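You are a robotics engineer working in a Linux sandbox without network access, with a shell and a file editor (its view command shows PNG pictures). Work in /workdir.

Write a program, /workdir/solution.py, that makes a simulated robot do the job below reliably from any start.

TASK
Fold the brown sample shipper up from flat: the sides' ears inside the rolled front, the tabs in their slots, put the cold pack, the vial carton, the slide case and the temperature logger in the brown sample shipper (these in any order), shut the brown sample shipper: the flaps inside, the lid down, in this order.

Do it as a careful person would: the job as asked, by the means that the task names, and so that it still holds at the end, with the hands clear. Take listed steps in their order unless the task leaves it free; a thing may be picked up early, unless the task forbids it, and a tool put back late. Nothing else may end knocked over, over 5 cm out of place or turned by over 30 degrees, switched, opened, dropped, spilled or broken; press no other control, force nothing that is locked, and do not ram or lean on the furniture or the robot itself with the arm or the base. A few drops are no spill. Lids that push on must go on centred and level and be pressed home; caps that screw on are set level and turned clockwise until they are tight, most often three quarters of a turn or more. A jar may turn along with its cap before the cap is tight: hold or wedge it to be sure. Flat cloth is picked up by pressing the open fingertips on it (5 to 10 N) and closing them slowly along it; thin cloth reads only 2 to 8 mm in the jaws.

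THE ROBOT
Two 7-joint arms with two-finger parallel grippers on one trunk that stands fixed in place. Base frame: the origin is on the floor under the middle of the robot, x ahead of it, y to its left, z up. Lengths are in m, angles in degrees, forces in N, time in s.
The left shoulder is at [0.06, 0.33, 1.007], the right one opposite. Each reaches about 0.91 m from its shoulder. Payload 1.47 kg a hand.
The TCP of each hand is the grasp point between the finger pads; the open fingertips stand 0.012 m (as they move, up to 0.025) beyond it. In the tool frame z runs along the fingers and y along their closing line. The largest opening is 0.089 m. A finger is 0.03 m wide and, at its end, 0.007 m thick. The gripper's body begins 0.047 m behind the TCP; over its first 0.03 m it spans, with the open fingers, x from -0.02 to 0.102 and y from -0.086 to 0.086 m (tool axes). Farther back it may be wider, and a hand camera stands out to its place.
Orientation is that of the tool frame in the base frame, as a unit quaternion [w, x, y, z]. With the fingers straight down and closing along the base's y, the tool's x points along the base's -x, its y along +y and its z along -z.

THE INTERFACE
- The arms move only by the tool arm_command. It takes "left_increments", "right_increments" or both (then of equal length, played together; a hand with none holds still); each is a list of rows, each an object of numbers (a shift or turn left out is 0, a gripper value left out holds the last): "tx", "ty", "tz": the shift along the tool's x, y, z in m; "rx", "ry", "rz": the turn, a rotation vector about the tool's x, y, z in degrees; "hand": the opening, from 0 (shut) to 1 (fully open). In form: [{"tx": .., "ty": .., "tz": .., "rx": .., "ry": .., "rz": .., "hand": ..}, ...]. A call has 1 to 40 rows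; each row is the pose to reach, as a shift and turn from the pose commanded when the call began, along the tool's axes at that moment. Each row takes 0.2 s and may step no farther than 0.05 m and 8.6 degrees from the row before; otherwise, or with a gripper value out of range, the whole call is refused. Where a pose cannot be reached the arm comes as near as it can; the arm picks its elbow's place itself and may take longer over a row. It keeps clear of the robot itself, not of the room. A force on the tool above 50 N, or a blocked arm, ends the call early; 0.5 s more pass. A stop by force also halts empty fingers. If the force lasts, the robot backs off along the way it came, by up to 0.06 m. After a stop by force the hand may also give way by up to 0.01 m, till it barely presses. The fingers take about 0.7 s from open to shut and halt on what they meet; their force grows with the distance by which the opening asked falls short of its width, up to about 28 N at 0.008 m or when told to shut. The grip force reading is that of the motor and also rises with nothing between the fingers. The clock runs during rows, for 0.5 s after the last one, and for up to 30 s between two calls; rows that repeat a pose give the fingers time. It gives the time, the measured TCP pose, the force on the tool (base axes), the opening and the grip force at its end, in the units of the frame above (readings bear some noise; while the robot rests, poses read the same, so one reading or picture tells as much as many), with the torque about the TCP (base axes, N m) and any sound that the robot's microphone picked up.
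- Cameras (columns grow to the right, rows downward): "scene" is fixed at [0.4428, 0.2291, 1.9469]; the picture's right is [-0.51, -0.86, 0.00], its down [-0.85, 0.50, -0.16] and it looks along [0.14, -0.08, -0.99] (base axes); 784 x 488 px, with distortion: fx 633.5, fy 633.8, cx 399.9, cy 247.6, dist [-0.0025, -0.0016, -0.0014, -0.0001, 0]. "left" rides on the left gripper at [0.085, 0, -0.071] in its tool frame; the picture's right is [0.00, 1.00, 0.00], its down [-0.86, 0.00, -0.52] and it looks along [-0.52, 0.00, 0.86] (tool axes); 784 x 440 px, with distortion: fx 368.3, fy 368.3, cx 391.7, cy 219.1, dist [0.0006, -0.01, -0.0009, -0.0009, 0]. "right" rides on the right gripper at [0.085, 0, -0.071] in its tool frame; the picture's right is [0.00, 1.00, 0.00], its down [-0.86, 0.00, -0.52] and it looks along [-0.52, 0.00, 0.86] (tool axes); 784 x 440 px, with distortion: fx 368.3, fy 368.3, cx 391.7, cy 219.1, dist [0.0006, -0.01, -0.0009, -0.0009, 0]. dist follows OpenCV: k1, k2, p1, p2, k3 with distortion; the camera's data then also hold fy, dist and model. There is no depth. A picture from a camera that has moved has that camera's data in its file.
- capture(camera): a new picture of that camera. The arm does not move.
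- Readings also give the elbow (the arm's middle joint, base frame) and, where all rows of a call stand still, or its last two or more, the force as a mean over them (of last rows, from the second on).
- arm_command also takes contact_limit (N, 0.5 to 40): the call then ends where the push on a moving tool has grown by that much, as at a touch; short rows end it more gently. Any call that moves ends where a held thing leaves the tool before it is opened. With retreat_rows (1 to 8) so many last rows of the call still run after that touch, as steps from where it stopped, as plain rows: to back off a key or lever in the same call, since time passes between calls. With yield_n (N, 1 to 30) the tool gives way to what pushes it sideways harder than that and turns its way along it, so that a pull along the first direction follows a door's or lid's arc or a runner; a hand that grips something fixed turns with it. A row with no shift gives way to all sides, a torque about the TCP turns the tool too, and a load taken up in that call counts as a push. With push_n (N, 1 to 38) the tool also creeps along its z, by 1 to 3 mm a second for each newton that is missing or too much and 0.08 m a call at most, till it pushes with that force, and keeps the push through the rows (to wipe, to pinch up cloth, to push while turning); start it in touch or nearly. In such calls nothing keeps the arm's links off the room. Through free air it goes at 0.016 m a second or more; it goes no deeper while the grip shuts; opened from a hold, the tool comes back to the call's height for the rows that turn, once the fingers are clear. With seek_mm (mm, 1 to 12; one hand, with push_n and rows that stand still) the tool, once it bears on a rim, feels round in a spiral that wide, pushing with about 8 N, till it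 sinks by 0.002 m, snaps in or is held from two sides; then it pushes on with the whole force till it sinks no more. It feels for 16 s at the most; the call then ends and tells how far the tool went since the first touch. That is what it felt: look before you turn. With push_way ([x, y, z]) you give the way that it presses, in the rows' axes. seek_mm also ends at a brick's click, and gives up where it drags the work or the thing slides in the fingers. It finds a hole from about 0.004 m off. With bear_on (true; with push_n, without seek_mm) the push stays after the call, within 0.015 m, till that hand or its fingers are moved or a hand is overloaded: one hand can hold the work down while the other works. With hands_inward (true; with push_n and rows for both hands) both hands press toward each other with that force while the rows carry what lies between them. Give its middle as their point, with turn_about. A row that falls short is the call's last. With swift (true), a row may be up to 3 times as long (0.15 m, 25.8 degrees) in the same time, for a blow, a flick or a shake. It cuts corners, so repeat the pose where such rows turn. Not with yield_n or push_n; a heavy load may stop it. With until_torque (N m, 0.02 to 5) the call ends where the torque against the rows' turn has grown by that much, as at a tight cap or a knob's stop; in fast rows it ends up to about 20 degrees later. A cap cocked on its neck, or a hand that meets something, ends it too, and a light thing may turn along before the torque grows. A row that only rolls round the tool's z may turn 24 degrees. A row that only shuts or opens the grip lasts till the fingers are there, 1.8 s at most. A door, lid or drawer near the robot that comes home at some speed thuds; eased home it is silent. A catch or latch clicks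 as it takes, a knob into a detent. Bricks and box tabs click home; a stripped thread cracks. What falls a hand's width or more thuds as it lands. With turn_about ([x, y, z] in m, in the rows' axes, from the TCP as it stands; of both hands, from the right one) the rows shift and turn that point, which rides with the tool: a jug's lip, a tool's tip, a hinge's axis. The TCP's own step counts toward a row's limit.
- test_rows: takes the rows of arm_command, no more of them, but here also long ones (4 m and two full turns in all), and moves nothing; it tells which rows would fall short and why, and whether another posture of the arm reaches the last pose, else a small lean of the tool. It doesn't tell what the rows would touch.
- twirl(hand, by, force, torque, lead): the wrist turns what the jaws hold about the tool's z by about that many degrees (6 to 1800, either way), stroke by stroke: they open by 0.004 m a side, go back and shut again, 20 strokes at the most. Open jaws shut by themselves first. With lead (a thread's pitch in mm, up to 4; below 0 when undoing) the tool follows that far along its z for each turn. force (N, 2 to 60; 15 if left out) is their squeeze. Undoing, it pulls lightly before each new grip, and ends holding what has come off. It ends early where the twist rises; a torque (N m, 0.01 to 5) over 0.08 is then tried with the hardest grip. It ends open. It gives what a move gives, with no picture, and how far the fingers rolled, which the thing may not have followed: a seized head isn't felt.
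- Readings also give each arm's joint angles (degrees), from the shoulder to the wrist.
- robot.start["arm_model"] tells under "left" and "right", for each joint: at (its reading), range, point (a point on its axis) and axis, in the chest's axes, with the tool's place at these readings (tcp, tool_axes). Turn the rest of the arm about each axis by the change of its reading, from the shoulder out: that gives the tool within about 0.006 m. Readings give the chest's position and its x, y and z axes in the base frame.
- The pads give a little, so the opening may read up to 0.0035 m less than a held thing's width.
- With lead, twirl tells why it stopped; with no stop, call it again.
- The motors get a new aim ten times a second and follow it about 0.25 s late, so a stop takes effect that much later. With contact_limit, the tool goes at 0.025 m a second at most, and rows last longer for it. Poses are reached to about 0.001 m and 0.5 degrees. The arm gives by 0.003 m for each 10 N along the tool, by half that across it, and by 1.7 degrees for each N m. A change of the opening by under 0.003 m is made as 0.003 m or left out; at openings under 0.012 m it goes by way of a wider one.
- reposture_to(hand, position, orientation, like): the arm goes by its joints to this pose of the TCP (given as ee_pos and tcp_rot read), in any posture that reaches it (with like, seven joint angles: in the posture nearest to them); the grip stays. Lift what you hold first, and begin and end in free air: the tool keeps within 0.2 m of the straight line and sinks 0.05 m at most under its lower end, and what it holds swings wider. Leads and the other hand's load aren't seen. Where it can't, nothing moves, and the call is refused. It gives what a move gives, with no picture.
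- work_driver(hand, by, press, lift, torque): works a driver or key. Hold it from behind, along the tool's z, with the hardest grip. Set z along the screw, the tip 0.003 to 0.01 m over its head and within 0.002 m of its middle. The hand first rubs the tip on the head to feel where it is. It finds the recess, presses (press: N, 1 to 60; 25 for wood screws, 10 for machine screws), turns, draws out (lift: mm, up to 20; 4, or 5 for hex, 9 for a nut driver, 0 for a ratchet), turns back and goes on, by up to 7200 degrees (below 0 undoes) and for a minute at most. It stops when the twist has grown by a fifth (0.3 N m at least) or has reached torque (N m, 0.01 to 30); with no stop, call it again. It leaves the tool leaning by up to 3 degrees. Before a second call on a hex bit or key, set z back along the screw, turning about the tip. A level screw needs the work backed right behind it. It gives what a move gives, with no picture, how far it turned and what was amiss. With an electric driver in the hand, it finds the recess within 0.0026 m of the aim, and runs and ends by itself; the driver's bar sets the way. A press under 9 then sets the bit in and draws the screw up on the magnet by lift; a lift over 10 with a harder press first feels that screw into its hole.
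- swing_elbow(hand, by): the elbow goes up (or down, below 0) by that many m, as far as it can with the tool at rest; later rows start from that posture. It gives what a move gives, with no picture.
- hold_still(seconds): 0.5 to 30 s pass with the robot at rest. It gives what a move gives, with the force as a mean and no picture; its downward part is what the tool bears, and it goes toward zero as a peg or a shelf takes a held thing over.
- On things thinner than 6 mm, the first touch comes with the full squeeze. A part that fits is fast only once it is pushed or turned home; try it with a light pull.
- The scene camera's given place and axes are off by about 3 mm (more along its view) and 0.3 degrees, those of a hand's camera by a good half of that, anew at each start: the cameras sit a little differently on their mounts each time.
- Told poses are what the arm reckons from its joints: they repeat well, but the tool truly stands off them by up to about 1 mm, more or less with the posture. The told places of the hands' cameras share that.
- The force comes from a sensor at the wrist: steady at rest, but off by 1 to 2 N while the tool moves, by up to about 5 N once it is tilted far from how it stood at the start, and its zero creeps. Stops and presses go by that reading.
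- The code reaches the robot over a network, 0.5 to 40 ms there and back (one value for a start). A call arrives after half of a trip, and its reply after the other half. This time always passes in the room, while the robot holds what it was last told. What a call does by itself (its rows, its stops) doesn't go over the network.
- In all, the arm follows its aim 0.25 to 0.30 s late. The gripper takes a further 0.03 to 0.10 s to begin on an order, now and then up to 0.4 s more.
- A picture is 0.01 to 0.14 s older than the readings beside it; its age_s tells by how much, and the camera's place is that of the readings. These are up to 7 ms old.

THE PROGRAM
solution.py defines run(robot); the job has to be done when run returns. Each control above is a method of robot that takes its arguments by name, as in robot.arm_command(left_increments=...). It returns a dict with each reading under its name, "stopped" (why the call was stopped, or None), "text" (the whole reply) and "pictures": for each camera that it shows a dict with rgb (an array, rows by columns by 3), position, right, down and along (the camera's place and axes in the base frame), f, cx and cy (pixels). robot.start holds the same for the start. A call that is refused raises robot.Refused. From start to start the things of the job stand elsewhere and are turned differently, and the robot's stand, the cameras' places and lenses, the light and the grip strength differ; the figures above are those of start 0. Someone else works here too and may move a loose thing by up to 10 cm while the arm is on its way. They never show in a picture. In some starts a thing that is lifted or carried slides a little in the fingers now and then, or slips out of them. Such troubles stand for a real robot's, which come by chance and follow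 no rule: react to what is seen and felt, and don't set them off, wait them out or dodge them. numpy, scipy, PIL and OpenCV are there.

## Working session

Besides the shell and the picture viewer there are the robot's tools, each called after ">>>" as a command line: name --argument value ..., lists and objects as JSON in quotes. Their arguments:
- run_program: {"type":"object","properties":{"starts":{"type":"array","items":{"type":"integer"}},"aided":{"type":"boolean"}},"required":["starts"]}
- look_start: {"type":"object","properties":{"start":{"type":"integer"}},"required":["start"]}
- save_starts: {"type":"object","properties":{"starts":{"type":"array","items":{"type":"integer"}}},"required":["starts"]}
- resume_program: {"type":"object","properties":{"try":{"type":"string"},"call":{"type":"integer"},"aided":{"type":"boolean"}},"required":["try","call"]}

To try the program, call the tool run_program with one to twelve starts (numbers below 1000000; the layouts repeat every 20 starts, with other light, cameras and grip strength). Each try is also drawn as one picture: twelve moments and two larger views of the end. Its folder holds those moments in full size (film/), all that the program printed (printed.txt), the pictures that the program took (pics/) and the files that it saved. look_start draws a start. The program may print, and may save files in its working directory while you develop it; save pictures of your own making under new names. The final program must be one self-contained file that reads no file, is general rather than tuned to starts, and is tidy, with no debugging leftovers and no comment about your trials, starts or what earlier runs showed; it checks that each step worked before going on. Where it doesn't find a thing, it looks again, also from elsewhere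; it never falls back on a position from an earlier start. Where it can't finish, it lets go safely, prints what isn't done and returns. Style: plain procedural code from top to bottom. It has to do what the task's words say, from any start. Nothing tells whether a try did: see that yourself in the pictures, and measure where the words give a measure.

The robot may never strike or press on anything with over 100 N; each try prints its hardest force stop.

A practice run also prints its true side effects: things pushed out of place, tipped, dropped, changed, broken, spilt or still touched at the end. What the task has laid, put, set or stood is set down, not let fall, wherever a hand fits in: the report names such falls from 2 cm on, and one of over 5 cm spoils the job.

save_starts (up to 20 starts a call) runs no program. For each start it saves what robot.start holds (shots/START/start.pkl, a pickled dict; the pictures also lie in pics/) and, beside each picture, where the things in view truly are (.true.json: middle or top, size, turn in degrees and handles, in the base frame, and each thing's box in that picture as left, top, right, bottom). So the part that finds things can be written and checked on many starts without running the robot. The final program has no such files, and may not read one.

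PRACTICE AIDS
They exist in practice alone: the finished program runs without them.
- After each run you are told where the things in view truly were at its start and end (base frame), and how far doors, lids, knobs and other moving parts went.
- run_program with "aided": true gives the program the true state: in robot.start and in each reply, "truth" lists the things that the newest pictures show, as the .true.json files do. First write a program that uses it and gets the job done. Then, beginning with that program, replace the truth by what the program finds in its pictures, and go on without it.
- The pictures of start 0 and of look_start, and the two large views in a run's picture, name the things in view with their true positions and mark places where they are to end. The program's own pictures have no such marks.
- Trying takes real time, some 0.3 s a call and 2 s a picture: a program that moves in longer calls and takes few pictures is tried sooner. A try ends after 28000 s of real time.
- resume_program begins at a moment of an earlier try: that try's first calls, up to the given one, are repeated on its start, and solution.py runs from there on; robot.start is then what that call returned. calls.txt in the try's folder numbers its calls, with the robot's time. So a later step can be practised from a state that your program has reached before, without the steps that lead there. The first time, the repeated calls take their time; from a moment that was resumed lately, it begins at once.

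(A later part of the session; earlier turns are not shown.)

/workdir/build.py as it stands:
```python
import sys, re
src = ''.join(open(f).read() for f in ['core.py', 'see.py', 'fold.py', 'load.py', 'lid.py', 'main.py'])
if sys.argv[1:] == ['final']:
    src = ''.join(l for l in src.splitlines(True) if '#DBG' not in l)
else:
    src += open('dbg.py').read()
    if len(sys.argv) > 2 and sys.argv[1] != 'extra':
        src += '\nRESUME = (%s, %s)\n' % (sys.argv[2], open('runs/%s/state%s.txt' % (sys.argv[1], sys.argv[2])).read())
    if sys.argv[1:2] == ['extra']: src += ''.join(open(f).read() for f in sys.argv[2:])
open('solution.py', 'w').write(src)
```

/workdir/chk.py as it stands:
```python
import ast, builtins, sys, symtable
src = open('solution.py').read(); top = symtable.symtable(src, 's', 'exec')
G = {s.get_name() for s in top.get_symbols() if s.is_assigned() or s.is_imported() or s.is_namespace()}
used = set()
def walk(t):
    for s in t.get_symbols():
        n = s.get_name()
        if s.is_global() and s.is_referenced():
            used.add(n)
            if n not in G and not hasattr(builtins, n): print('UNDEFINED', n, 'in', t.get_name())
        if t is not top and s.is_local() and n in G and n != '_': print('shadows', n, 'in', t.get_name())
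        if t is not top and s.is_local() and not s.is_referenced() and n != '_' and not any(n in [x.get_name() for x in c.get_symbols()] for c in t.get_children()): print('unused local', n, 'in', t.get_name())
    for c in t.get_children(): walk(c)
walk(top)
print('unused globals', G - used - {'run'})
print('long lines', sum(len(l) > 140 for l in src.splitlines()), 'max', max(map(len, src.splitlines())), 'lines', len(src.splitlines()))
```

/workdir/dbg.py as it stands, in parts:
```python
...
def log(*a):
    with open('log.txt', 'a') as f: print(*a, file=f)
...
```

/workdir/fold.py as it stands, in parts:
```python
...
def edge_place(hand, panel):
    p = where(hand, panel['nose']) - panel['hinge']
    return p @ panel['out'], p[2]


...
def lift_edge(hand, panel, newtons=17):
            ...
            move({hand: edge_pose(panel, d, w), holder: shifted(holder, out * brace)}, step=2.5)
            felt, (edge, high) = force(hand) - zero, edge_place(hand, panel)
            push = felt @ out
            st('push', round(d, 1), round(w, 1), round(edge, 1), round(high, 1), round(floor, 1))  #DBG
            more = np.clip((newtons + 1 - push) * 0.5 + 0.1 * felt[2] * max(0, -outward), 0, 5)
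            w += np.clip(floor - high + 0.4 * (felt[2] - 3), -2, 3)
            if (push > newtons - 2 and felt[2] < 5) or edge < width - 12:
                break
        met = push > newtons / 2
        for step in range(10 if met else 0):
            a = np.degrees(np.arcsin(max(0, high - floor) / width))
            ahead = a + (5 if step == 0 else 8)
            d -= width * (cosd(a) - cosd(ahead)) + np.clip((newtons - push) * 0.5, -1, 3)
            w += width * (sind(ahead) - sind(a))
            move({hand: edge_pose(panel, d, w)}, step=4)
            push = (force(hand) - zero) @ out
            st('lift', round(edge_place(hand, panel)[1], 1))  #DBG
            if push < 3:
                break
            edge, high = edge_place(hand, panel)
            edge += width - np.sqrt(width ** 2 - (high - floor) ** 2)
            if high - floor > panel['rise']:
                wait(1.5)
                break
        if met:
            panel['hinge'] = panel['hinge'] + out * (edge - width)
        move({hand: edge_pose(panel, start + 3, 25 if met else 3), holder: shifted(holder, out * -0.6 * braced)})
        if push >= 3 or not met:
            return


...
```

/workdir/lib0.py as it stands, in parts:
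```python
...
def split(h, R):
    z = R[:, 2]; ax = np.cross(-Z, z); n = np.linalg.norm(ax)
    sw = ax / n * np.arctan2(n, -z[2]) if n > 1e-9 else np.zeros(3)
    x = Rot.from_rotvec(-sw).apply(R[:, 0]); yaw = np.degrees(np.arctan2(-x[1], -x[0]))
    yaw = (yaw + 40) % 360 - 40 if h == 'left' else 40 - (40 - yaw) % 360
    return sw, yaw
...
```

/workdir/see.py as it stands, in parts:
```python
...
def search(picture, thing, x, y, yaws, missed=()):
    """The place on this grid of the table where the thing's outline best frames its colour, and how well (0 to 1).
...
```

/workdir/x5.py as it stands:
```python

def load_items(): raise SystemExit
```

```bash
cd /workdir && grep -m1 -B14 -A6 "TROUBLE" runs/067_start304/log.txt | sed 's/000000*[0-9]//g; s/999999*[0-9]//g' | cut -c1-330; grep "=====" runs/067_start304/log.txt
```

```text
250.2 preload 4.5 L(0 4 28) R(0 -4 4) IW=58
251.0 preload 6 L(0 4 28) R(1 -4 4) 
252.4 45 [0.266, -0.2291, 1.196] L(0 4 28) R(1 -2 -1) FW=14 WT=10 IW=55
254.9 max [-25.6  24.2] L(1 4 28) R(-0 -1 2) FW=17 WT=14 IW=143 | (3 -0) -0.1 
258.2 rest L(1 4 28) R(-0 0 -0) FW=9 WT=6 IW=77 | (3 -0) -0.1 
266.1 push 51.3 -2.0 70.7 -0.2 -0.3 L(-1 9 29) R(-3 -20 5) WT=8 IW=92 | (3 -0) -0.1 
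267.0 lift 5.1 L(-1 10 29) R(-1 -18 4) FW=14 | (3 -0) -0.1 
268.0 lift 12.5 L(-1 10 29) R(-1 -16 5) FW=23 IW=87 | (3 -0) -0.1 
269.0 lift 20.1 L(-1 10 29) R(-2 -14 6) FW=33 IW=81 | (3 -0) -0.1 
270.1 lift 25.0 L(-2 10 30) R(1 -3 1) FW=58 IW=77 | (3 -0) -0.1 
271.3 lift 28.7 L(-1 9 29) R(0 -2 -1) FW=69 | (3 -0) -0.1 
279.0 push 51.3 -2.0 56.7 1.1 -0.1 L(-1 11 30) R(-2 -7 6) FW=45 WT=6 | (3 -0) -0.1 
280.0 push 46.3 -2.0 52.1 3.2 -0.1 L(-5 18 31) R(-1 -8 8) FW=52 | (3 -0) -0.1 
   STOP stopped in row 3 (right hand): the force on the tool passed its limit at 50 N (the reading
TROUBLE stopped in row 3 (right hand): the force on the tool passed its limit at 50 N (the readings are from after the stop); the commanded pose is now the measured one [('left_ee_pos', [0.6033, 0.1087, 0.8809]), ('left_joint angles', [38.3, 20.1, -23.8, 113.6, 52.8, 40.5, -93.4]), ('right_ee_pos', [0.6532, -0.0508, 0.8744]), ('
281.0 end L(-0 2 2) R(-2 -0 2) LS=71 RS=74 LFe=93 RFe=92 LBe=91 RBe=92 FW=54 WT=6 IW=77 BW=0 LID=0? LW=0? RW=0? FL=0? | (3 3) 0.9 
   look [613.   80.7  18.6] err [ 0.   0.7 -0.4] n 112 [161, 205, 22] stray [0, 0, 0] call 197
search cold pack [ 517.4 -224.5  108. ] 0.82
search vial carton [ 598.4 -170.5   78. ] 0.85
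search slide case [ 667.4 -242.5   96. ] 0.73
search temperature logger [ 739.4 -188.5  102. ] 0.75
===== 0 find the blank 0.0 call 0
===== 1 raise the far side 27.8 call 18
===== 2 raise the near side and bend the back ears in 85.7 call 63
===== 3 bend the front ears in and crease the front 179.0 call 121
===== 4 bring the front within reach 366.2 call 237
===== 5 roll the front and seat its tabs 366.2 call 240
===== 6 put the items in 450.9 call 298
===== 7 make room for the lid 570.9 call 374
===== 8 crease the near wing 594.5 call 385
===== 9 crease the far wing 644.0 call 429
===== 10 crease the flap 697.0 call 472
===== 11 make room for the hands 763.4 call 517
===== 12 tuck the flaps in and shut the lid 786.0 call 527
```

```bash
cd /workdir && grep -m1 -B42 "===== 4" runs/067_start307/log.txt | head -31 | cut -c1-130; echo; sed -n '/===== 3/,/===== 4/p' runs/067_start304/log.txt | grep -v search | sed -n '8,22p;38,70p' | cut -c1-130
```

```text
239.4 push 30.2 -1.4 36.9 0.8 -0.1 L(-4 15 32) R(-1 -11 4) IW=25
240.3 push 26.3 -2.0 36.9 0.7 -0.1 L(-3 18 33) R(-2 -15 7) 
241.3 push 24.5 -1.5 36.1 1.4 -0.1 L(-3 18 32) R(-4 -16 7) IW=27
242.1 push 23.4 -1.5 35.9 2.2 -0.1 L(-2 18 32) R(-3 -17 8) 
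242.9 push 22.9 -2.1 36.0 2.1 -0.1 L(-3 17 32) R(-4 -18 8) 
243.6 push 22.5 -2.4 35.9 2.1 -0.1 L(-2 18 32) R(-3 -19 9) 
244.4 lift 4.9 L(-3 17 32) R(-3 -15 8) IW=34
245.4 lift 6.4 L(-1 13 30) R(-0 -3 2) FW=4 WT=10 IW=46
252.0 push 40.2 -2.0 45.0 -0.1 -0.4 L(1 3 24) R(-2 -6 4) FW=0 WT=2 IW=25
253.2 push 35.2 -2.3 44.5 0.3 -0.4 L(-1 13 29) R(-3 -13 6) 
254.2 push 32.6 -2.2 44.1 0.8 -0.4 L(-2 17 31) R(-4 -16 7) IW=27
254.9 push 31.5 -2.0 43.8 1.5 -0.4 L(-2 18 32) R(-5 -16 8) 
255.7 push 30.5 -2.4 43.7 1.6 -0.4 L(-2 18 32) R(-4 -17 8) 
256.5 push 29.9 -2.6 43.6 1.7 -0.4 L(-2 18 32) R(-4 -17 8) 
257.3 push 29.3 -2.8 43.8 1.4 -0.4 L(-2 17 32) R(-4 -18 9) 
258.0 push 29.3 -2.5 40.9 2.7 -0.4 L(-1 16 31) R(0 -12 6) IW=37
258.8 lift 2.0 L(-1 15 30) R(2 -6 4) WT=10 IW=48
259.8 lift 6.7 L(-1 14 31) R(2 -4 2) FW=2 WT=12 IW=52
260.8 lift 11.5 L(-1 14 30) R(2 -4 2) FW=5 IW=54
261.7 lift 16.4 L(-1 13 30) R(1 -3 2) FW=9 IW=58
262.7 lift 21.4 L(-1 13 30) R(2 -3 1) FW=13 IW=60 | (1 -3) -0.0 
263.9 lift 25.7 L(-1 12 30) R(0 -6 1) FW=18 | (1 -3) -0.0 
265.1 lift 31.1 L(-0 12 29) R(-2 -11 4) FW=24 IW=56 | (1 -3) -0.0 
269.7 free L(4 -3 22) R(-1 -4 4) FW=0 WT=9 | (1 -3) -0.0 
271.1 preload 3 L(4 -2 22) R(0 -3 2) FW=12 | (1 -3) -0.0 
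271.9 preload 4.5 L(4 -2 22) R(-0 -3 2)  | (1 -3) -0.0 
272.7 preload 6 L(2 -2 24) R(-0 -3 2) WT=11 IW=58 | (1 -3) -0.0 
274.1 45 [0.1801, -0.2569, 1.2691] L(1 -2 25) R(-1 -2 -0) FW=31 WT=9 IW=48 | (1 -3) -0.0 
276.6 max [-20.4  26.6] L(2 -1 25) R(-1 -8 5) LFe=106 RFe=105 FW=95 WT=2 IW=30
279.7 rest L(2 -1 24) R(0 -0 -0) LFe=93 RFe=92 FW=49
287.5 push 51.3 -2.0 52.2 -0.1 -0.5 L(-1 6 28) R(-1 -4 6) FW=67 IW=33

232.6 push 40.2 -4.0 43.8 -0.2 -0.3 L(-2 6 29) R(-1 -4 7) 
233.7 push 35.2 -2.7 41.9 -0.3 -0.3 L(-5 9 30) R(1 -7 4) 
234.9 push 30.2 -2.3 42.0 -0.3 -0.3 L(-6 13 31) R(1 -11 4) 
235.8 push 26.7 -2.0 42.0 -0.3 -0.3 L(-8 16 33) R(0 -14 4) 
236.6 push 25.1 -1.6 41.9 -0.3 -0.3 L(-9 19 34) R(1 -15 4) 
237.6 lift 1.2 L(-8 19 34) R(4 -16 -0) 
238.6 lift 7.4 L(-8 18 33) R(1 -17 1) FW=2 WT=3 IW=2
239.5 lift 14.3 L(-8 18 33) R(1 -17 2) FW=0 WT=9 IW=9
240.5 lift 21.2 L(-8 18 33) R(-1 -17 4) WT=14 IW=14
241.4 lift 28.5 L(-7 18 33) R(-2 -16 8) IW=24
242.4 lift 27.9 L(-5 16 31) R(0 -3 1) IW=58
243.6 lift 32.7 L(-5 15 31) R(-0 -3 2) FW=5 IW=63
248.1 free L(1 4 28) R(-0 -3 2) FW=0 WT=4 IW=40
249.5 preload 3 L(0 5 28) R(-1 -5 4) WT=7 IW=55
250.2 preload 4.5 L(0 4 28) R(0 -4 4) IW=58
   look [613.   80.7  18.6] err [ 0.   0.7 -0.4] n 112 [161, 205, 22] stray [0, 0, 0] call 197
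319.9 hold L(-2 1 28) R(-0 0 -0) FW=31
   look [612.7  80.1  18.4] err [-0.3  1.1 -0.6] n 22 [82, 0, 0] stray [0, 0, 0] call 207
330.2 push 51.3 -2.0 51.5 -0.0 -0.1 L(-4 6 29) R(-0 -3 4) 
331.4 push 46.3 -1.5 46.5 -0.1 -0.1 L(-6 9 30) R(-1 -2 4) 
332.5 push 41.3 -1.0 45.5 -0.2 -0.1 L(-6 9 30) R(-2 -6 3) 
333.7 push 36.3 -0.5 43.5 1.9 -0.1 L(-6 11 31) R(-1 -9 5) FW=35
334.7 push 31.6 -1.6 37.0 2.0 -0.1 L(-8 14 32) R(-2 -8 6) FW=47
337.5 free L(-4 6 30) R(-0 0 -0) FW=31
340.5 preload 3 L(-4 5 29) R(-0 -0 -0) 
341.2 preload 4.5 L(-4 5 29) R(-0 0 -0) 
342.0 preload 6 L(-4 5 29) R(-0 0 -0) 
343.4 45 [0.2678, -0.223, 1.1911] L(-4 5 29) R(-1 -2 0) FW=50
345.9 max [ 7.4 44.8] L(-3 5 29) R(-0 -2 1) LFe=96 FW=84 IW=75
350.8 rest L(-3 5 29) R(-0 0 -0) LFe=93 FW=45
   look [614.   80.   18.6] err [-0.   1.   0.6] n 109 [161, 206, 23] stray [0, 0, 0] call 237
===== 4 bring the front within reach 366.2 call 237
```

```bash
cd /workdir && for r in runs/067_start30[0259] runs/067_start314; do echo $r; sed -n '/===== 3/,/===== 4/p' $r/log.txt | grep -v "search\|ear\|hold\|look\|====\|unw" | cut -c7-110 | sed 's/L([^)]*)//; s/\[0\.[^]]*\]//' | tr '\n' ';' | sed 's/  */ /g'; echo; done
```

```text
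runs/067_start300
push 40.2 -2.0 42.2 -0.5 -0.5 R(-0 -4 5) ;push 35.2 -1.3 42.1 -0.5 -0.5 R(-3 -10 5) ;push 30.8 -0.3 41.8 -0.6 -0.5 R(-5 -15 6) ;push 29.1 1.0 41.7 -0.5 -0.5 R(-5 -17 5) ;push 28.4 2.1 41.8 -0.5 -0.5 R(-4 -17 4) ;lift 0.8 R(-1 -15 0) ;lift 6.7 R(-2 -17 1) WT=4 IW=4;lift 15.2 R(-2 -17 3) WT=10 IW=10;lift 22.1 R(-3 -17 5) WT=14 IW=15;lift 31.4 R(-2 -14 9) IW=32;free R(0 0 0) WT=0 IW=15;preload 3 R(-1 -2 1) ;preload 4.5 R(-2 -4 1) ;preload 6 R(-3 -8 2) ;45 R(-2 -5 2) FW=5 WT=9 IW=30;max [-23.1 25.8] R(0 -3 1) WT=12 IW=122;rest R(0 -0 -0) FW=1 WT=1 IW=65;push 51.3 -2.0 52.1 -0.5 -0.6 R(1 -4 5) WT=3 IW=86;push 46.3 -1.2 51.4 -0.7 -0.6 R(-3 -11 6) IW=88;push 42.6 -0.0 51.3 -0.7 -0.6 R(-7 -17 7) ;push 41.5 1.9 51.4 -0.7 -0.6 R(-5 -17 5) ;push 40.6 2.9 51.2 -0.6 -0.6 R(-6 -18 6) ;push 40.4 4.0 51.0 -0.4 -0.6 R(-5 -17 3) ;lift 2.2 R(-2 -14 1) FW=4 IW=86;lift 10.3 R(-3 -16 2) FW=13;lift 19.7 R(-4 -16 4) FW=24 IW=82;lift 30.3 R(-4 -14 7) FW=37 IW=73;free R(-0 0 0) FW=17 WT=1 IW=66;preload 3 R(-1 -5 1) IW=73;preload 4.5 R(-3 -8 3) ;preload 6 R(-4 -11 4) ;45 R(0 -3 -1) FW=51 IW=66;max [ 8.5 45.4] R(-0 -2 1) FW=85;rest R(-0 -0 1) FW=46;
runs/067_start302
push 40.2 -2.0 42.3 -0.0 -0.2 R(-1 -5 5) ;push 35.2 -1.5 42.2 0.0 -0.2 R(-3 -13 7) ;push 32.7 -0.1 42.2 0.0 -0.2 R(-2 -17 6) ;push 32.4 0.9 42.3 0.0 -0.2 R(-1 -17 4) ;lift 2.2 R(1 -16 0) ;lift 8.9 R(-0 -17 1) WT=4 IW=4;lift 14.8 R(0 -16 2) WT=10 IW=9;lift 21.6 R(-1 -17 5) WT=14 IW=14;lift 27.6 R(-3 -17 8) IW=22;lift 32.9 R(1 -7 4) WT=12 IW=44;free R(-0 0 0) WT=1 IW=22;preload 3 R(-2 -5 2) ;preload 4.5 R(-2 -7 2) ;preload 6 R(-3 -9 3) IW=24;45 R(-1 -3 1) FW=5 WT=8 IW=39;max [-23.4 25. ] R(0 -2 2) WT=11 IW=131;rest R(-0 0 -0) FW=1 WT=1 IW=70;push 51.3 -2.0 54.8 -0.1 -0.1 R(-1 -7 8) IW=88;push 46.3 -0.1 54.7 -0.0 -0.1 R(1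 -13 5) WT=3;push 43.9 0.8 54.8 -0.1 -0.1 R(-1 -17 5) ;push 43.2 1.8 54.7 -0.1 -0.1 R(-1 -18 6) ;push 43.2 2.8 54.7 -0.0 -0.1 R(-0 -18 4) ;lift 4.3 R(1 -16 1) FW=6;lift 11.7 R(1 -16 2) FW=14;lift 19.7 R(0 -15 4) FW=23;lift 28.9 R(-2 -14 7) FW=35 IW=78;free R(-0 1 -0) FW=14 WT=1 IW=71;preload 3 R(-2 -6 2) IW=77;preload 4.5 R(-2 -8 2) ;preload 6 R(-3 -10 3) ;45 R(0 -2 -1) FW=51 IW=71;max [ 7.6 44.2] R(-1 -2 0) FW=85;rest R(-0 0 -0) FW=46;
runs/067_start305
push 40.2 -2.0 43.3 0.2 0.0 R(-1 -8 6) ;push 35.2 -1.0 43.2 0.2 0.0 R(-3 -16 8) ;push 33.4 0.9 43.2 0.1 0.0 R(-2 -19 6) ;push 33.0 2.2 43.2 0.2 0.0 R(-2 -19 5) ;push 32.9 2.9 43.2 0.2 0.0 R(-2 -19 5) ;push 32.9 3.6 43.1 0.2 0.0 R(-1 -17 2) ;lift 1.3 R(-1 -17 -0) ;lift 8.9 R(-0 -17 1) WT=4 IW=4;lift 15.3 R(-1 -19 3) WT=10 IW=10;lift 21.8 R(-2 -19 5) WT=14 IW=14;lift 29.5 R(-1 -14 7) IW=28;free R(0 -0 -0) WT=0 IW=12;preload 3 R(1 -3 -0) ;preload 4.5 R(-0 -5 0) ;preload 6 R(-1 -9 2) ;45 R(-1 -7 1) FW=2 WT=11 IW=29;max [-23.9 25. ] R(1 -4 1) FW=4 IW=126;rest R(1 -0 -1) FW=1 WT=1 IW=68;push 51.3 -2.0 52.4 0.2 0.2 R(1 -5 5) WT=3 IW=86;push 46.3 -1.1 50.8 0.4 0.2 R(-1 -12 7) IW=88;push 42.3 0.4 50.9 0.3 0.2 R(-3 -19 8) ;push 41.8 2.6 50.7 0.3 0.2 R(-1 -19 5) ;push 41.8 3.5 50.7 0.4 0.2 R(0 -16 2) ;lift 3.0 R(-0 -17 0) FW=4;lift 11.3 R(-0 -16 1) FW=13;lift 19.7 R(-2 -18 4) FW=23 IW=85;lift 29.5 R(-1 -15 7) FW=35 IW=76;free R(1 -0 -0) FW=15 WT=1 IW=68;preload 3 R(-1 -9 2) IW=76;preload 4.5 R(-2 -11 3) IW=78;45 R(1 -3 -1) FW=49 IW=68;max [ 8.2 44.4] R(0 -2 -1) FW=85;rest R(1 -0 -1) FW=46;
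runs/067_start309
push 42.7 -2.0 46.5 -0.4 -0.6 R(-2 -9 7) ;push 37.7 -0.5 46.5 -0.5 -0.6 R(-1 -14 6) ;push 35.5 0.5 46.5 -0.5 -0.6 R(-2 -18 6) ;push 35.1 1.3 46.4 -0.5 -0.6 R(-2 -18 6) ;push 34.7 2.1 46.4 -0.4 -0.6 R(-2 -20 5) ;lift 2.3 R(1 -16 0) ;lift 9.0 R(-1 -18 1) WT=4 IW=4;lift 15.7 R(-1 -17 3) WT=10 IW=10;lift 22.8 R(-3 -18 5) WT=14 IW=14;lift 29.5 R(-4 -17 8) IW=24;free R(0 0 0) WT=0 IW=9;preload 3 R(-0 -3 0) ;preload 4.5 R(-1 -5 0) ;preload 6 R(-0 -6 1) ;45 R(-3 -9 3) WT=13 IW=26;max [-24.7 24.9] R(-0 -3 1) FW=4 IW=125;rest R(-0 0 -0) FW=1 WT=1 IW=67;push 51.3 -2.0 53.0 -0.4 -0.4 R(1 -5 7) IW=84;push 46.3 -0.5 50.5 -0.5 -0.4 R(0 -8 5) WT=3 IW=88;push 41.3 0.3 50.4 -0.5 -0.4 R(-3 -17 8) ;push 40.4 2.6 50.4 -0.4 -0.4 R(-1 -17 3) ;lift 2.4 R(1 -15 1) FW=4;lift 10.4 R(0 -16 2) FW=13;lift 18.8 R(-2 -17 4) FW=22 IW=85;lift 27.4 R(-1 -15 6) FW=34 IW=78;free R(-0 -0 -0) FW=14 WT=1 IW=67;preload 3 R(-1 -5 2) IW=76;preload 4.5 R(-2 -9 3) ;preload 6 R(-2 -11 4) ;45 R(-0 -3 -1) FW=50 IW=67;max [ 8.8 43.8] R(1 -2 0) FW=84;rest R(-0 -0 0) FW=45;
runs/067_start314
push 40.2 -2.0 44.0 -0.7 -0.7 R(-0 -10 7) ;push 35.5 -0.4 44.0 -0.7 -0.7 R(-1 -17 7) ;push 34.7 1.0 44.1 -0.6 -0.7 R(-0 -19 6) ;push 34.7 2.0 44.0 -0.7 -0.7 R(0 -18 4) ;lift 1.9 R(1 -16 0) ;lift 7.5 R(1 -17 2) WT=4 IW=3;lift 13.4 R(0 -18 3) WT=9 IW=9;lift 20.2 R(-1 -18 5) WT=13 IW=14;lift 28.5 R(-1 -16 8) WT=15 IW=25;free R(1 0 0) WT=0 IW=9;preload 3 R(1 -3 0) ;preload 4.5 R(1 -5 1) ;preload 6 R(0 -8 2) ;45 R(-0 -9 3) WT=13 IW=27;max [-23.7 24.3] R(0 -3 2) FW=5 IW=126;rest R(0 -0 0) FW=1 WT=1 IW=67;push 51.3 -4.0 53.1 -0.6 -0.7 R(0 -7 11) IW=84;push 46.3 -1.1 50.7 -0.8 -0.7 R(-1 -10 8) WT=3 IW=88;push 41.7 0.7 50.7 -0.8 -0.7 R(-2 -20 9) ;push 41.5 3.1 50.7 -0.8 -0.7 R(-1 -17 4) ;lift 3.0 R(-0 -15 1) FW=5;lift 11.0 R(-1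 -16 3) FW=14;lift 20.1 R(-2 -18 6) FW=24 WT=5 IW=85;lift 28.8 R(-2 -14 7) FW=36 IW=75;free R(-0 0 1) FW=16 WT=2 IW=67;preload 3 R(-1 -8 3) IW=75;preload 4.5 R(-2 -12 4) ;45 R(0 -4 0) FW=49 IW=68;max [ 8. 44.6] R(1 -2 0) FW=85;rest R(0 0 0) FW=46;
```

```bash
cd /workdir && sed -n '/===== 3/,/===== 4/p' runs/067_start307/log.txt | sed -n '1,30p' | cut -c1-130; for r in runs/05[278]_start7 runs/059_start207 runs/05*_start107 runs/05*start27; do ls -d $r; done 2>/dev/null
```

```text
===== 3 bend the front ears in and crease the front 170.1 call 119
search cold pack [ 369.9 -126.5   18. ] 0.82
search vial carton [ 452.4 -159.5   96. ] 0.98
search slide case [ 516.9 -191.    72. ] 0.93
search temperature logger [ 632.4 -134.    54. ] 0.83
192.9 hold L(-2 2 26) R(0 -0 0) 
   look [453.7 111.9  23. ] err [-1.3 -1.1  0. ] n 50 [151, 0, 53] stray [0, 0, 0] call 128
199.0 ear L(-2 2 26) R(-0 -0 1) RS=70 RFe=159
204.2 ear rest L(-2 2 26) R(0 0 -0) RFe=92
211.2 ear L(-1 0 27) R(1 -1 1) LFe=163
216.5 ear rest L(-1 -0 26) R(0 -1 1) LFe=93
223.1 push 40.2 -2.0 43.2 -0.3 -0.4 L(-3 7 30) R(-0 -5 4) 
224.3 push 35.2 -1.9 43.1 -0.3 -0.4 L(-4 12 31) R(-0 -11 5) 
225.2 push 31.5 -1.5 43.1 -0.4 -0.4 L(-5 19 34) R(-2 -16 5) 
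226.2 lift 2.1 L(-5 19 34) R(1 -16 0) 
227.2 lift 8.1 L(-5 19 34) R(2 -17 2) FW=2 WT=3 IW=3
228.2 lift 14.1 L(-5 18 34) R(-0 -18 3) FW=0 WT=9 IW=9
229.1 lift 21.6 L(-4 18 34) R(-2 -17 5) WT=14 IW=14
230.1 lift 28.0 L(-4 18 33) R(-3 -17 8) IW=23
231.1 lift 30.3 L(-4 17 33) R(1 -3 2) IW=53
237.0 push 40.2 -2.0 40.6 -0.2 -0.1 L(-3 10 32) R(-0 -2 4) WT=2 IW=23
238.2 push 35.2 -1.8 37.4 -0.2 -0.1 L(-1 10 29) R(-0 -4 4) 
239.4 push 30.2 -1.4 36.9 0.8 -0.1 L(-4 15 32) R(-1 -11 4) IW=25
240.3 push 26.3 -2.0 36.9 0.7 -0.1 L(-3 18 33) R(-2 -15 7) 
241.3 push 24.5 -1.5 36.1 1.4 -0.1 L(-3 18 32) R(-4 -16 7) IW=27
242.1 push 23.4 -1.5 35.9 2.2 -0.1 L(-2 18 32) R(-3 -17 8) 
242.9 push 22.9 -2.1 36.0 2.1 -0.1 L(-3 17 32) R(-4 -18 8) 
243.6 push 22.5 -2.4 35.9 2.1 -0.1 L(-2 18 32) R(-3 -19 9) 
244.4 lift 4.9 L(-3 17 32) R(-3 -15 8) IW=34
245.4 lift 6.4 L(-1 13 30) R(-0 -3 2) FW=4 WT=10 IW=46
runs/059_start207
runs/052_start27
```

```bash
cd /workdir && cat > dl.py <<'E'
import glob, re, sys
n = 0
for r in sorted(glob.glob('runs/0[5-9]*_start*')):
    if r[5:8] < sys.argv[1]: continue
    try: L = open(r + '/log.txt').read().splitlines()
    except: continue
    n += 1; step = ''
    for i, l in enumerate(L[1:], 1):
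        if l.startswith('====='): step = l.split()[1]
        if ' push ' in l and ' lift ' in L[i - 1]:
            j = i - 1; hs = []
            while ' lift ' in L[j]:
                m = re.search(r'lift (\S+) L\((.*?)\) R\((.*?)\)', L[j]); hs.insert(0, '%s[%s|%s]' % m.groups() if i - j < 3 else m.group(1)); j -= 1
            print(r[5:], 'step', step, ' '.join(hs), L[i - 1].split(')')[2][:30])
print(n)
E
python3 dl.py 052 | head -40
```

```text
052_start32 step 10 1.6 6.1 10.2[-16 -1 -2|10 5 24] 20.3[-0 -0 0|9 4 25]  LW=2 | (-3 -1
052_start34 step 10 1.6 5.1 10.0[-17 -1 -2|11 2 24] 21.0[-0 1 0|10 2 24]  LW=5
053_start68 step 11 -0.9 3.6 8.4 13.6[-17 2 36|16 2 -0] 15.6[-13 1 34|0 -0 -0]  RW=7 | (-3 -2
053_start69 step 11 -0.0 3.8 7.6 13.2[-17 1 35|18 3 -1] 15.9[-13 0 32|1 -0 -0]  RW=7 | (-5 -2
053_start76 step 11 -0.4 3.8 8.1 13.9[-17 0 34|15 3 -2] 18.0[-13 -1 31|-0 0 -1]  RW=6 | (-4 -2
053_start79 step 11 -0.2 4.5 8.4 13.5[-16 0 35|16 3 -0] 17.9[-12 -1 33|-0 0 0]  RW=8
057_start113 step 8 1.2 5.2 9.0 14.8[-21 0 39|15 3 -0] 17.9[-14 -1 35|0 0 0]  RW=7
060_start211 step 9 -0.3 4.5 9.0 14.8[-20 0 39|17 3 1] 15.5[-15 -0 35|1 -0 0]  RW=6
060_start29 step 9 0.9 4.0 8.0[-16 1 35|17 4 0] 11.9[-13 1 33|-0 0 0]  RW=5
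060_start71 step 8 1.4 5.1 9.2 14.7[-18 -0 0|12 3 22] 22.7[-1 -1 -0|10 2 23]  LW=8 | (-3 1
060_start71 step 9 0.8 4.4 10.0 14.7[-20 -2 39|17 4 0] 15.5[-14 -2 35|0 1 -0]  RW=7
064_start315 step 9 0.3 4.2 8.9 14.3[-17 -1 35|15 3 -0] 17.5[-12 -1 32|0 0 1]  RW=6 | (-2 -1
064_start337 step 9 1.3 5.6 8.7 14.6[-18 2 36|16 3 -1] 18.9[-14 1 34|1 0 0]  RW=7 | (-3 -3
064_start348 step 9 0.5 4.2 9.4 14.2[-18 0 37|17 1 -0] 16.7[-12 -1 33|0 -2 0]  RW=7
067_start301 step 8 1.5 5.3 9.8[-18 -0 -2|10 3 23] 20.7[0 0 -0|8 2 24]  LW=4
067_start304 step 3 5.1 12.5 20.1 25.0[-2 10 30|1 -3 1] 28.7[-1 9 29|0 -2 -1]  FW=69 | (3 -0
067_start307 step 3 2.1 8.1 14.1 21.6 28.0[-4 18 33|-3 -17 8] 30.3[-4 17 33|1 -3 2]  IW=53
067_start307 step 3 4.9[-3 17 32|-3 -15 8] 6.4[-1 13 30|-0 -3 2]  FW=4 WT=10 IW=46
59
```

```bash
cd /workdir && python3 - <<'E'
s=open('fold.py').read()
old="""        met = push > newtons / 2
"""
new="""        met, raised = push > newtons / 2, False
"""
assert old in s; s=s.replace(old,new)
old="""            if push < 3:
                break
            edge, high = edge_place(hand, panel)
            edge += width - np.sqrt(width ** 2 - (high - floor) ** 2)
"""
new="""            if push < (newtons / 2 if raised else 3):
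                break
            edge, high = edge_place(hand, panel)
            edge += width - np.sqrt(width ** 2 - (high - floor) ** 2)
            raised = high - floor > min(19, panel['rise'])
"""
assert old in s; s=s.replace(old,new)
old="""        if push >= 3 or not met:
"""
new="""        if raised or not met:
"""
assert old in s; s=s.replace(old,new)
open('fold.py','w').write(s)
E
grep -B9 -A12 "TROUBLE the cold" runs/067_start307/log.txt | sed 's/000000*[0-9]//g; s/999999*[0-9]//g' | cut -c1-170; echo; grep -B5 -A12 "TROUBLE" runs/067_start309/log.txt | sed 's/000000*[0-9]//g; s/999999*[0-9]//g' | cut -c1-170
```

```text
549.8 down 32.0 [-29.6 -35.5   8.6] L(0 0 0) R(1 -0 1) 
   item temperature logger [-30.4 -34.6] err (array([-0.8, -0.6,  0. ]), 0.861, 0) 0.87 [0.  0.8] call 354
   look [449.4 121.3  24.4] err [-0.6  0.3 -0.6] n 226 [278, 317, 55] stray [0, 0, 0] call 361
search cold pack [ 370.9 -127.2   12. ] 0.82
search vial carton [ 453.4 -158.7   96. ] 0.97
search slide case [ 516.4 -191.7   72. ] 0.94
cold pack right (array([-170.2, -192.5,    0. ]), array([ 1. , -0.2,  0. ]), 0) (array([-27.,  38.,   3.]), array([0., 1., 0.]), np.float64(0.0)) 45 38
   item cold pack [-170.8 -194.6] err (array([ 0.3, -2.5,  0.3]), 0.858, 0) 0.61 [-0.8  0.1] call 364
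573.9 grip 36.0 L(1 0 0) R(0 -0 1) 
TROUBLE the cold pack is not in the fingers [('left_ee_pos', [0.2997, 0.4703, 1.1301]), ('left_joint angles', [29.2, -49.3, -31.9, 120.6, -24.1, 102.9, -128.7]), ('right_
573.9 end L(1 0 0) R(0 -0 1) LS=90 RS=90? LFe=90 RFe=90 LBe=90? RBe=90? FW=89 WT=93 IW=86 BW=0? LID=0? LW=0? RW=0? FL=0
   look [449.6 121.5  24.5] err [-0.4  0.5 -0.5] n 246 [278, 315, 62] stray [0, 0, 0] call 375
search cold pack [449.3 -77.5  12. ] 0.89
search vial carton [ 452.3 -160.   102. ] 0.98
search slide case [ 516.8 -191.5   72. ] 0.93
vial carton right (array([-110.1, -256.4,    0. ]), array([0.3, 1. , 0. ]), 0) (array([32., 50.,  3.]), array([0., 1., 0.]), np.float64(0.0)) 36 18
   item vial carton [-109.8 -257.6] err (array([-0.6, -0.5, -0.6]), 0.861, 0) 0.87 [0.2 1. ] call 378
597.3 grip 36.0 L(0 0 0) R(1 -0 1) 
601.1 over 36.0 L(0 0 0) R(0 -0 1) 
604.2 down 36.0 [31.9 50.1  7.2] L(0 0 0) R(1 0 1) 
   item vial carton [31.4 50.6] err (array([-0.7, -0.4, -1. ]), 0.864, 0) 0.98 [0.  0.6] call 386
   look [449.8 121.5  24.5] err [-0.2  0.5 -0.5] n 241 [279, 314, 57] stray [0, 0, 0] call 393

search temperature logger [ 661.3 -186.7  108. ] 0.55
temperature logger right (array([ 170.6, -249.2,    0. ]), array([-0.4,  0.9,  0. ]), 0) (array([-30., -35.,   3.]), array([0., 1., 0.]), np.float64(0.0)) 32 33
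   item temperature logger [ 170.  -249.2] err (array([-0.1,  0.5,  0.1]), 0.858, 0) 0.78 [0.4 0.6] call 271
429.7 grip 32.0 L(0 -0 0) R(-1 0 0) 
   STOP stopped in row 10 (right hand): the held thing left the tool; the commanded pose is now th
TROUBLE stopped in row 10 (right hand): the held thing left the tool; the commanded pose is now the measured one [('left_ee_pos', [0.2996, 0.47, 1.1299]), ('left_joint an
432.2 end L(0 -0 0) R(0 -0 0) LS=90 RS=90 LFe=90? RFe=90? LBe=92 RBe=91 FW=89 WT=93 IW=86 BW=0? LID=0? LW=0? RW=0? FL=0?
   unwound right [40.2, -43.6, -22.8, 122.4, -15.8, 98.7, -144.2] None
   look [520.   80.3  -6.6] err [0.  1.3 0.4] n 265 [315, 326, 120] stray [0, 0, 0] call 284
search vial carton [ 506.4 -180.7   96. ] 0.95
search slide case [ 566.4 -204.7   78. ] 0.66
search temperature logger [519.9 -98.2  90. ] 0.84
temperature logger right (array([  22.7, -174.7,    0. ]), array([-0.1,  1. ,  0. ]), 0) (array([-30., -35.,   3.]), array([0., 1., 0.]), np.float64(0.0)) 32 43
   item temperature logger [  23.  -174.5] err (array([-0.1,  1.3,  1. ]), 0.858, 0) 0.61 [0.4 0.8] call 287
453.8 grip 32.0 L(0 -0 0) R(-0 -0 0) 
456.1 over 32.0 L(-0 -0 0) R(0 0 -0) 
459.3 down 32.0 [-29.1 -33.8   8.7] L(-0 -0 0) R(0 -0 0) 
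   item temperature logger [-28.9 -34.1] err (array([0.4, 0.7, 1. ]), 0.861, 0) 0.81 [0.4 0.8] call 295
```

```bash
cd /workdir && python3 build.py 067_start307 3 && cat x5.py >> solution.py
```

```text
(no output)
```

>>> resume_program --try "067_start307" --call 119 --aided true

```text
start 307: the program ran to its end; ended at 385 s after 139 calls; force stops 0; side effects: none; picture: runs/068_start307/film.png
truly, at the start (base frame, m): brown sample shipper middle [0.453, 0.109, 0.851], turned 25.0 degrees; cold pack middle [0.374, -0.124, 0.858], turned -165.0 degrees; brown sample shipper inside top [0.452, 0.111, 0.853], turned 25.0 degrees; vial carton middle [0.457, -0.158, 0.861], turned -82.0 degrees; slide case middle [0.521, -0.19, 0.858], turned -106.0 degrees; temperature logger middle [0.634, -0.134, 0.858], turned 51.0 degrees; brown sample shipper left side middle [0.362, 0.068, 0.851], turned to 0.0 degrees (shut 90.0, open 0.0); brown sample shipper left back ear middle [0.315, 0.171, 0.851], turned to 0.0 degrees (shut 90.0, open 0.0); brown sample shipper back wall middle [0.405, 0.213, 0.851], turned to -0.0 degrees (shut 90.0, open 0.0); brown sample shipper left front ear middle [0.411, -0.038, 0.851], turned to -0.0 degrees (shut 90.0, open 0.0); brown sample shipper front wall middle [0.5, 0.005, 0.851], turned to -0.0 degrees (shut 90.0, open 0.0); brown sample shipper right side middle [0.543, 0.15, 0.851], turned to 0.0 degrees (shut 90.0, open 0.0); brown sample shipper right back ear middle [0.495, 0.254, 0.851], turned to 0.0 degrees (shut 90.0, open 0.0); brown sample shipper wall top middle [0.511, -0.018, 0.851], turned to 0.0 degrees (shut 90.0, open 0.0); brown sample shipper left lid wing middle [0.277,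 0.277, 0.851], turned to 0.0 degrees (shut 90.0, open 0.0); brown sample shipper lid middle [0.359, 0.312, 0.851], turned to -0.0 degrees (shut 90.0, open 0.0)
truly, at the end (base frame, m): brown sample shipper middle [0.452, 0.113, 0.852], turned 24.0 degrees; cold pack middle [0.374, -0.124, 0.858], turned -165.0 degrees; brown sample shipper inside top [0.451, 0.115, 0.853], turned 24.0 degrees; vial carton middle [0.457, -0.158, 0.861], turned -82.0 degrees; slide case middle [0.521, -0.19, 0.858], turned -106.0 degrees; temperature logger middle [0.634, -0.134, 0.858], turned 51.0 degrees; brown sample shipper lid middle [0.361, 0.317, 0.851], turned to 0.1 degrees (shut 90.0, open 0.0); brown sample shipper left lid wing middle [0.278, 0.283, 0.851], turned to -0.0 degrees (shut 90.0, open 0.0); brown sample shipper lid flap middle [0.318, 0.413, 0.852], turned to 0.0 degrees (shut 90.0, open 0.0); brown sample shipper right lid wing middle [0.441, 0.356, 0.852], turned to 0.0 degrees (shut 90.0, open 0.0); brown sample shipper left back ear middle [0.37, 0.172, 0.874], turned to 91.9 degrees (shut 90.0, open 0.0); brown sample shipper back wall middle [0.405, 0.218, 0.852], turned to -0.1 degrees (shut 90.0, open 0.0); brown sample shipper right back ear middle [0.463, 0.214, 0.874], turned to 91.3 degrees (shut 90.0, open 0.0); thumb nut middle [0.401, -0.503, 0.876], turned -90.0 degrees; purple vial middle [0.401, -0.545, 0.876], turned -90.0 degrees; thumb nut middle [0.485, -0.503, 0.876], turned -90.0 degrees
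truly, parts that move: brown sample shipper left side turns from 90 (shut) to 0 (open) degrees: 0 at the start, 0 to 136.1 on the way, 89.8 at the end; brown sample shipper left back ear turns from 90 (shut) to 0 (open) degrees: 0 at the start, -3.4 to 161.7 on the way, 91.9 at the end; brown sample shipper back wall turns from 90 (shut) to 0 (open) degrees: -0 at the start, -0.7 to 0.3 on the way, -0.1 at the end; brown sample shipper left front ear turns from 90 (shut) to 0 (open) degrees: -0 at the start, -3.4 to 162.1 on the way, 89.6 at the end; brown sample shipper front wall turns from 90 (shut) to 0 (open) degrees: -0 at the start, -0.1 to 90.8 on the way, 89.4 at the end; brown sample shipper right side turns from 90 (shut) to 0 (open) degrees: 0 at the start, 0 to 136.6 on the way, 89.8 at the end; brown sample shipper right back ear turns from 90 (shut) to 0 (open) degrees: 0 at the start, -4.5 to 160.6 on the way, 91.3 at the end; brown sample shipper wall top turns from 90 (shut) to 0 (open) degrees: 0 at the start, 0 to 94.9 on the way, 93.4 at the end
```

```bash
cd /workdir && python3 build.py 067_start304 3 && cat x5.py >> solution.py
```

```text
(no output)
```

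>>> resume_program --try "067_start304" --call 121 --aided true

```text
start 304: the program ran to its end; ended at 391 s after 145 calls; force stops 0; side effects: none; picture: runs/069_start304/film.png
truly, at the start (base frame, m): brown sample shipper middle [0.608, 0.073, 0.851], turned 18.0 degrees; cold pack middle [0.524, -0.224, 0.858], turned 112.0 degrees; brown sample shipper inside top [0.608, 0.075, 0.853], turned 18.0 degrees; vial carton middle [0.6, -0.172, 0.861], turned -99.0 degrees; slide case middle [0.67, -0.244, 0.858], turned -84.0 degrees; temperature logger middle [0.742, -0.19, 0.858], turned -78.0 degrees; brown sample shipper left back ear middle [0.479, 0.15, 0.851], turned to 0.0 degrees (shut 90.0, open 0.0); brown sample shipper left side middle [0.514, 0.042, 0.851], turned to 0.0 degrees (shut 90.0, open 0.0); brown sample shipper left lid wing middle [0.453, 0.26, 0.851], turned to 0.0 degrees (shut 90.0, open 0.0); brown sample shipper back wall middle [0.573, 0.182, 0.851], turned to -0.0 degrees (shut 90.0, open 0.0); brown sample shipper left front ear middle [0.55, -0.069, 0.851], turned to -0.0 degrees (shut 90.0, open 0.0); brown sample shipper lid middle [0.539, 0.285, 0.851], turned to 0.0 degrees (shut 90.0, open 0.0); brown sample shipper front wall middle [0.644, -0.036, 0.851], turned to -0.0 degrees (shut 90.0, open 0.0); brown sample shipper wall top middle [0.652, -0.06, 0.851], turned to 0.0 degrees (shut 90.0, open 0.0); thumb nut middle [0.551, -0.553, 0.876], turned -90.0 degrees; brown sample shipper right back ear middle [0.667, 0.212, 0.851], turned to 0.0 degrees (shut 90.0, open 0.0)
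truly, at the end (base frame, m): brown sample shipper middle [0.61, 0.077, 0.852], turned 19.0 degrees; cold pack middle [0.524, -0.224, 0.858], turned 112.0 degrees; brown sample shipper inside top [0.61, 0.079, 0.853], turned 19.0 degrees; vial carton middle [0.6, -0.172, 0.861], turned -99.0 degrees; slide case middle [0.67, -0.244, 0.858], turned -84.0 degrees; temperature logger middle [0.742, -0.19, 0.858], turned -78.0 degrees; brown sample shipper left lid wing middle [0.451, 0.261, 0.851], turned to -0.0 degrees (shut 90.0, open 0.0); brown sample shipper lid flap middle [0.502, 0.386, 0.852], turned to 0.0 degrees (shut 90.0, open 0.0); brown sample shipper lid middle [0.537, 0.288, 0.851], turned to 0.1 degrees (shut 90.0, open 0.0); brown sample shipper left back ear middle [0.533, 0.143, 0.874], turned to 90.8 degrees (shut 90.0, open 0.0); brown sample shipper back wall middle [0.573, 0.185, 0.852], turned to -0.1 degrees (shut 90.0, open 0.0); brown sample shipper right lid wing middle [0.62, 0.32, 0.852], turned to 0.0 degrees (shut 90.0, open 0.0); thumb nut middle [0.551, -0.553, 0.876], turned -90.0 degrees; brown sample shipper right back ear middle [0.63, 0.176, 0.874], turned to 92.0 degrees (shut 90.0, open 0.0); purple vial middle [0.551, -0.595, 0.876], turned -90.0 degrees; brown sample shipper left side middle [0.538, 0.052, 0.874], turned to 89.7 degrees (shut 90.0, open 0.0)
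truly, parts that move: brown sample shipper left back ear turns from 90 (shut) to 0 (open) degrees: 0 at the start, -4.3 to 159.9 on the way, 90.8 at the end; brown sample shipper left side turns from 90 (shut) to 0 (open) degrees: 0 at the start, 0 to 136.5 on the way, 89.7 at the end; brown sample shipper left lid wing turns from 90 (shut) to 0 (open) degrees: 0 at the start, 0 to 0 on the way, -0 at the end; brown sample shipper back wall turns from 90 (shut) to 0 (open) degrees: -0 at the start, -1 to 0.4 on the way, -0.1 at the end; brown sample shipper left front ear turns from 90 (shut) to 0 (open) degrees: -0 at the start, -4.3 to 162.4 on the way, 89.6 at the end; brown sample shipper lid turns from 90 (shut) to 0 (open) degrees: 0 at the start, -0.3 to 0.1 on the way, 0.1 at the end; brown sample shipper front wall turns from 90 (shut) to 0 (open) degrees: -0 at the start, -0.1 to 90.8 on the way, 89.4 at the end; brown sample shipper wall top turns from 90 (shut) to 0 (open) degrees: 0 at the start, 0 to 94.2 on the way, 92.7 at the end
```

```bash
cd /workdir && for r in runs/068_start307 runs/069_start304; do echo $r; sed -n '/===== 3/,/===== 4/p' $r/log.txt | grep -v "search\|ear\|hold\|look\|====\|unw" | cut -c7-110 | sed 's/L([^)]*)//; s/\[0\.[^]]*\]//' | tr '\n' ';' | sed 's/  */ /g'; echo; grep -c TROUBLE $r/log.txt; done
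```

```text
runs/068_start307
push 40.2 -4.0 43.1 -0.2 -0.1 R(-0 -3 6) ;push 35.2 -3.1 43.0 -0.2 -0.1 R(-0 -9 5) ;push 30.5 -2.6 43.0 -0.3 -0.1 R(-1 -14 5) ;push 28.6 -1.9 43.0 -0.2 -0.1 R(2 -16 3) ;lift 0.6 R(1 -17 0) ;lift 7.2 R(2 -17 1) FW=2 WT=3 IW=2;lift 13.1 R(2 -17 3) FW=0 WT=8 IW=8;lift 20.2 R(-1 -17 5) WT=13 IW=13;lift 26.5 R(-2 -17 7) WT=15 IW=21;lift 28.6 R(0 -4 2) IW=52;free R(0 0 1) WT=2 IW=22;preload 3 R(0 -0 0) ;preload 4.5 R(-0 -2 0) ;preload 6 R(0 -3 1) IW=24;45 R(-1 -2 1) FW=8 WT=7 IW=34;max [-22.7 25.6] R(-0 -4 2) FW=6 WT=13 IW=123;rest R(0 -0 0) FW=1 WT=3 IW=66;push 51.3 -4.0 54.4 -0.6 -0.1 R(1 -5 8) IW=82;push 46.3 -1.7 51.6 -0.2 -0.1 R(0 -8 4) WT=5 IW=86;push 41.3 -1.4 51.6 -0.2 -0.1 R(-1 -14 5) ;push 39.3 -0.7 51.6 -0.2 -0.1 R(-0 -15 4) ;push 37.7 -0.2 51.6 -0.1 -0.1 R(-0 -18 3) ;lift 3.2 R(1 -17 1) FW=5;lift 10.6 R(1 -17 2) FW=13;lift 20.4 R(-1 -16 5) FW=24 IW=81;lift 28.4 R(-2 -15 8) FW=35 IW=74;free R(0 -0 1) FW=15 WT=3 IW=66;preload 3 R(-2 -6 2) IW=74;preload 4.5 R(-2 -7 3) ;preload 6 R(-3 -9 3) ;45 R(1 -2 -0) FW=50 IW=66;max [ 7.3 44.7] R(-0 -2 1) FW=85;rest R(-0 -0 0) FW=46;
0
runs/069_start304
push 40.2 -4.0 41.9 -0.1 -0.1 R(-1 -3 5) ;push 35.2 -3.0 41.6 -0.1 -0.1 R(0 -7 4) ;push 30.2 -2.5 41.9 -0.2 -0.1 R(1 -11 3) ;push 26.9 -2.5 41.8 -0.2 -0.1 R(-0 -15 4) ;push 25.2 -1.9 41.8 -0.2 -0.1 R(2 -16 3) ;lift 1.1 R(4 -16 -0) ;lift 7.0 R(1 -17 1) FW=2 WT=3 IW=3;lift 14.4 R(0 -17 2) FW=0 WT=9 IW=9;lift 21.5 R(-1 -17 4) WT=14 IW=14;lift 28.0 R(-2 -17 8) IW=23;lift 27.7 R(-0 -3 0) WT=12 IW=61;free R(0 0 -0) WT=1 IW=27;preload 3 R(0 0 -0) ;preload 4.5 R(-0 0 -0) ;preload 6 R(-0 -1 -0) ;45 R(1 -1 -0) FW=7 WT=5 IW=37;max [-22.4 25.7] R(-1 -4 1) WT=12 IW=124;rest R(0 0 -1) FW=1 WT=2 IW=66;push 51.3 -2.0 52.4 -0.2 -0.2 R(0 -3 4) IW=86;push 46.3 -1.5 51.7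 -0.2 -0.2 R(-2 -7 3) ;push 41.3 -1.2 51.7 -0.1 -0.2 R(-2 -12 4) IW=88;push 38.5 -1.0 51.7 -0.2 -0.2 R(-1 -14 3) ;push 36.6 -0.8 51.7 -0.2 -0.2 R(-0 -16 3) ;lift 2.8 R(-1 -17 1) FW=4 WT=4;lift 10.3 R(-1 -16 1) FW=12;lift 19.3 R(-1 -15 4) FW=23 IW=82;lift 29.2 R(-4 -15 7) FW=36 IW=75;free R(-0 0 -0) FW=15 WT=2 IW=67;preload 3 R(0 -4 1) IW=74;preload 4.5 R(-0 -6 1) ;preload 6 R(-3 -8 2) ;45 R(-0 -2 -1) FW=51 IW=67;max [ 8.3 43.9] R(0 -2 -0) FW=85;rest R(0 0 -0) FW=46;
0
```

```bash
cd /workdir && for f in core see fold load lid main; do cp $f.py bak/${f}_070.py; done && python3 build.py final && python3 chk.py | grep -i "undef\|globals\|long"; cp solution.py bak/solution_070.py; wc -l solution.py; grep -n "#" solution.py | head; grep -n "open(\|log(\|st(\|truth\|pickle\|json" solution.py | grep -v "np.log\|rest(\|list(" | head; python3 -c "import ast;ast.parse(open('solution.py').read())"; sed -n '/^def take_picture/,/^def in_camera/p;/^def coloured_like/,/^def silhouette/p' solution.py
```

```text
unused globals set()
long lines 10 max 167 lines 1376
1376 solution.py
294:# How each thing's chroma (log red/green, log green/blue) differs from the table's.
585:# The way of the rolled front: the angles of its three creases, the finger's place on the inner wall, and its lean.
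def take_picture(camera):
    picture = S['robot'].capture(camera=camera)['pictures'][camera]
    logs = np.log(cv2.GaussianBlur(picture['rgb'].astype(np.float32), (0, 0), 0.8) + 12)
    return picture | {'name': camera, 'chroma': logs[..., :2] - logs[..., 1:]}


def in_camera(picture, points):
def coloured_like(picture, points, thing):
    """How surely (0 to 1) a picture shows a thing's colour at these points; card lit by card has a pale tint of some items."""
    along, alike = likeness(picture, chroma_of(picture, points), thing)
    return (alike * np.clip(3 * along - 1.3 if thing in ITEMS else 1, 0, 1)).astype(np.float32)


def grid(x, y, z):
    return np.stack(np.broadcast_arrays(np.asarray(x, float)[:, None], y, z), -1)


def search(picture, thing, x, y, yaws, missed=()):
    """The place on this grid of the table where the thing's outline best frames its colour, and how well (0 to 1).

    Places where a closer look has missed the thing count for less."""
    trust = 0.5 ** sum(np.hypot(x[:, None] - place[0], y - place[1]) < 50 for place in missed)
    cell, height = x[1] - x[0], ITEMS[thing]['size'][2] if thing in ITEMS else 3
    top, foot = (coloured_like(picture, grid(x, y, TABLE + z), thing) for z in (height, 0))
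    shape = solids(thing)
    half = int(max(np.linalg.norm(corners[:, :2], axis=1).max() for corners, _ in shape) / cell) + 8
    best = (-1, None)
    for yaw in yaws:
        mask = np.zeros((2 * half + 1,) * 2, np.uint8)
        for corners, _ in shape:
            cv2.fillConvexPoly(mask, cv2.convexHull(np.round((corners @ rot(Z, yaw).T)[:, 1::-1] / cell + half).astype(np.int32)), 1)
        within, beyond = (cv2.distanceTransform(side, cv2.DIST_L2, 3) for side in (mask, 1 - mask))
        rim, around = (within > 0) & (within < (3.5 if thing in ITEMS else 8)), (beyond > 1) & (beyond < 7)
        score = cv2.filter2D(top, -1, rim / rim.sum(), borderType=0) - cv2.filter2D(top * foot, -1, around / around.sum(), borderType=0)
        score *= trust
        i, j = np.unravel_index(score.argmax(), score.shape)
        best = max(best, (score[i, j], vec(x[i], y[j], yaw)), key=lambda entry: entry[0])
    return best[1], best[0]


def silhouette(picture, thing, place, reach):
```

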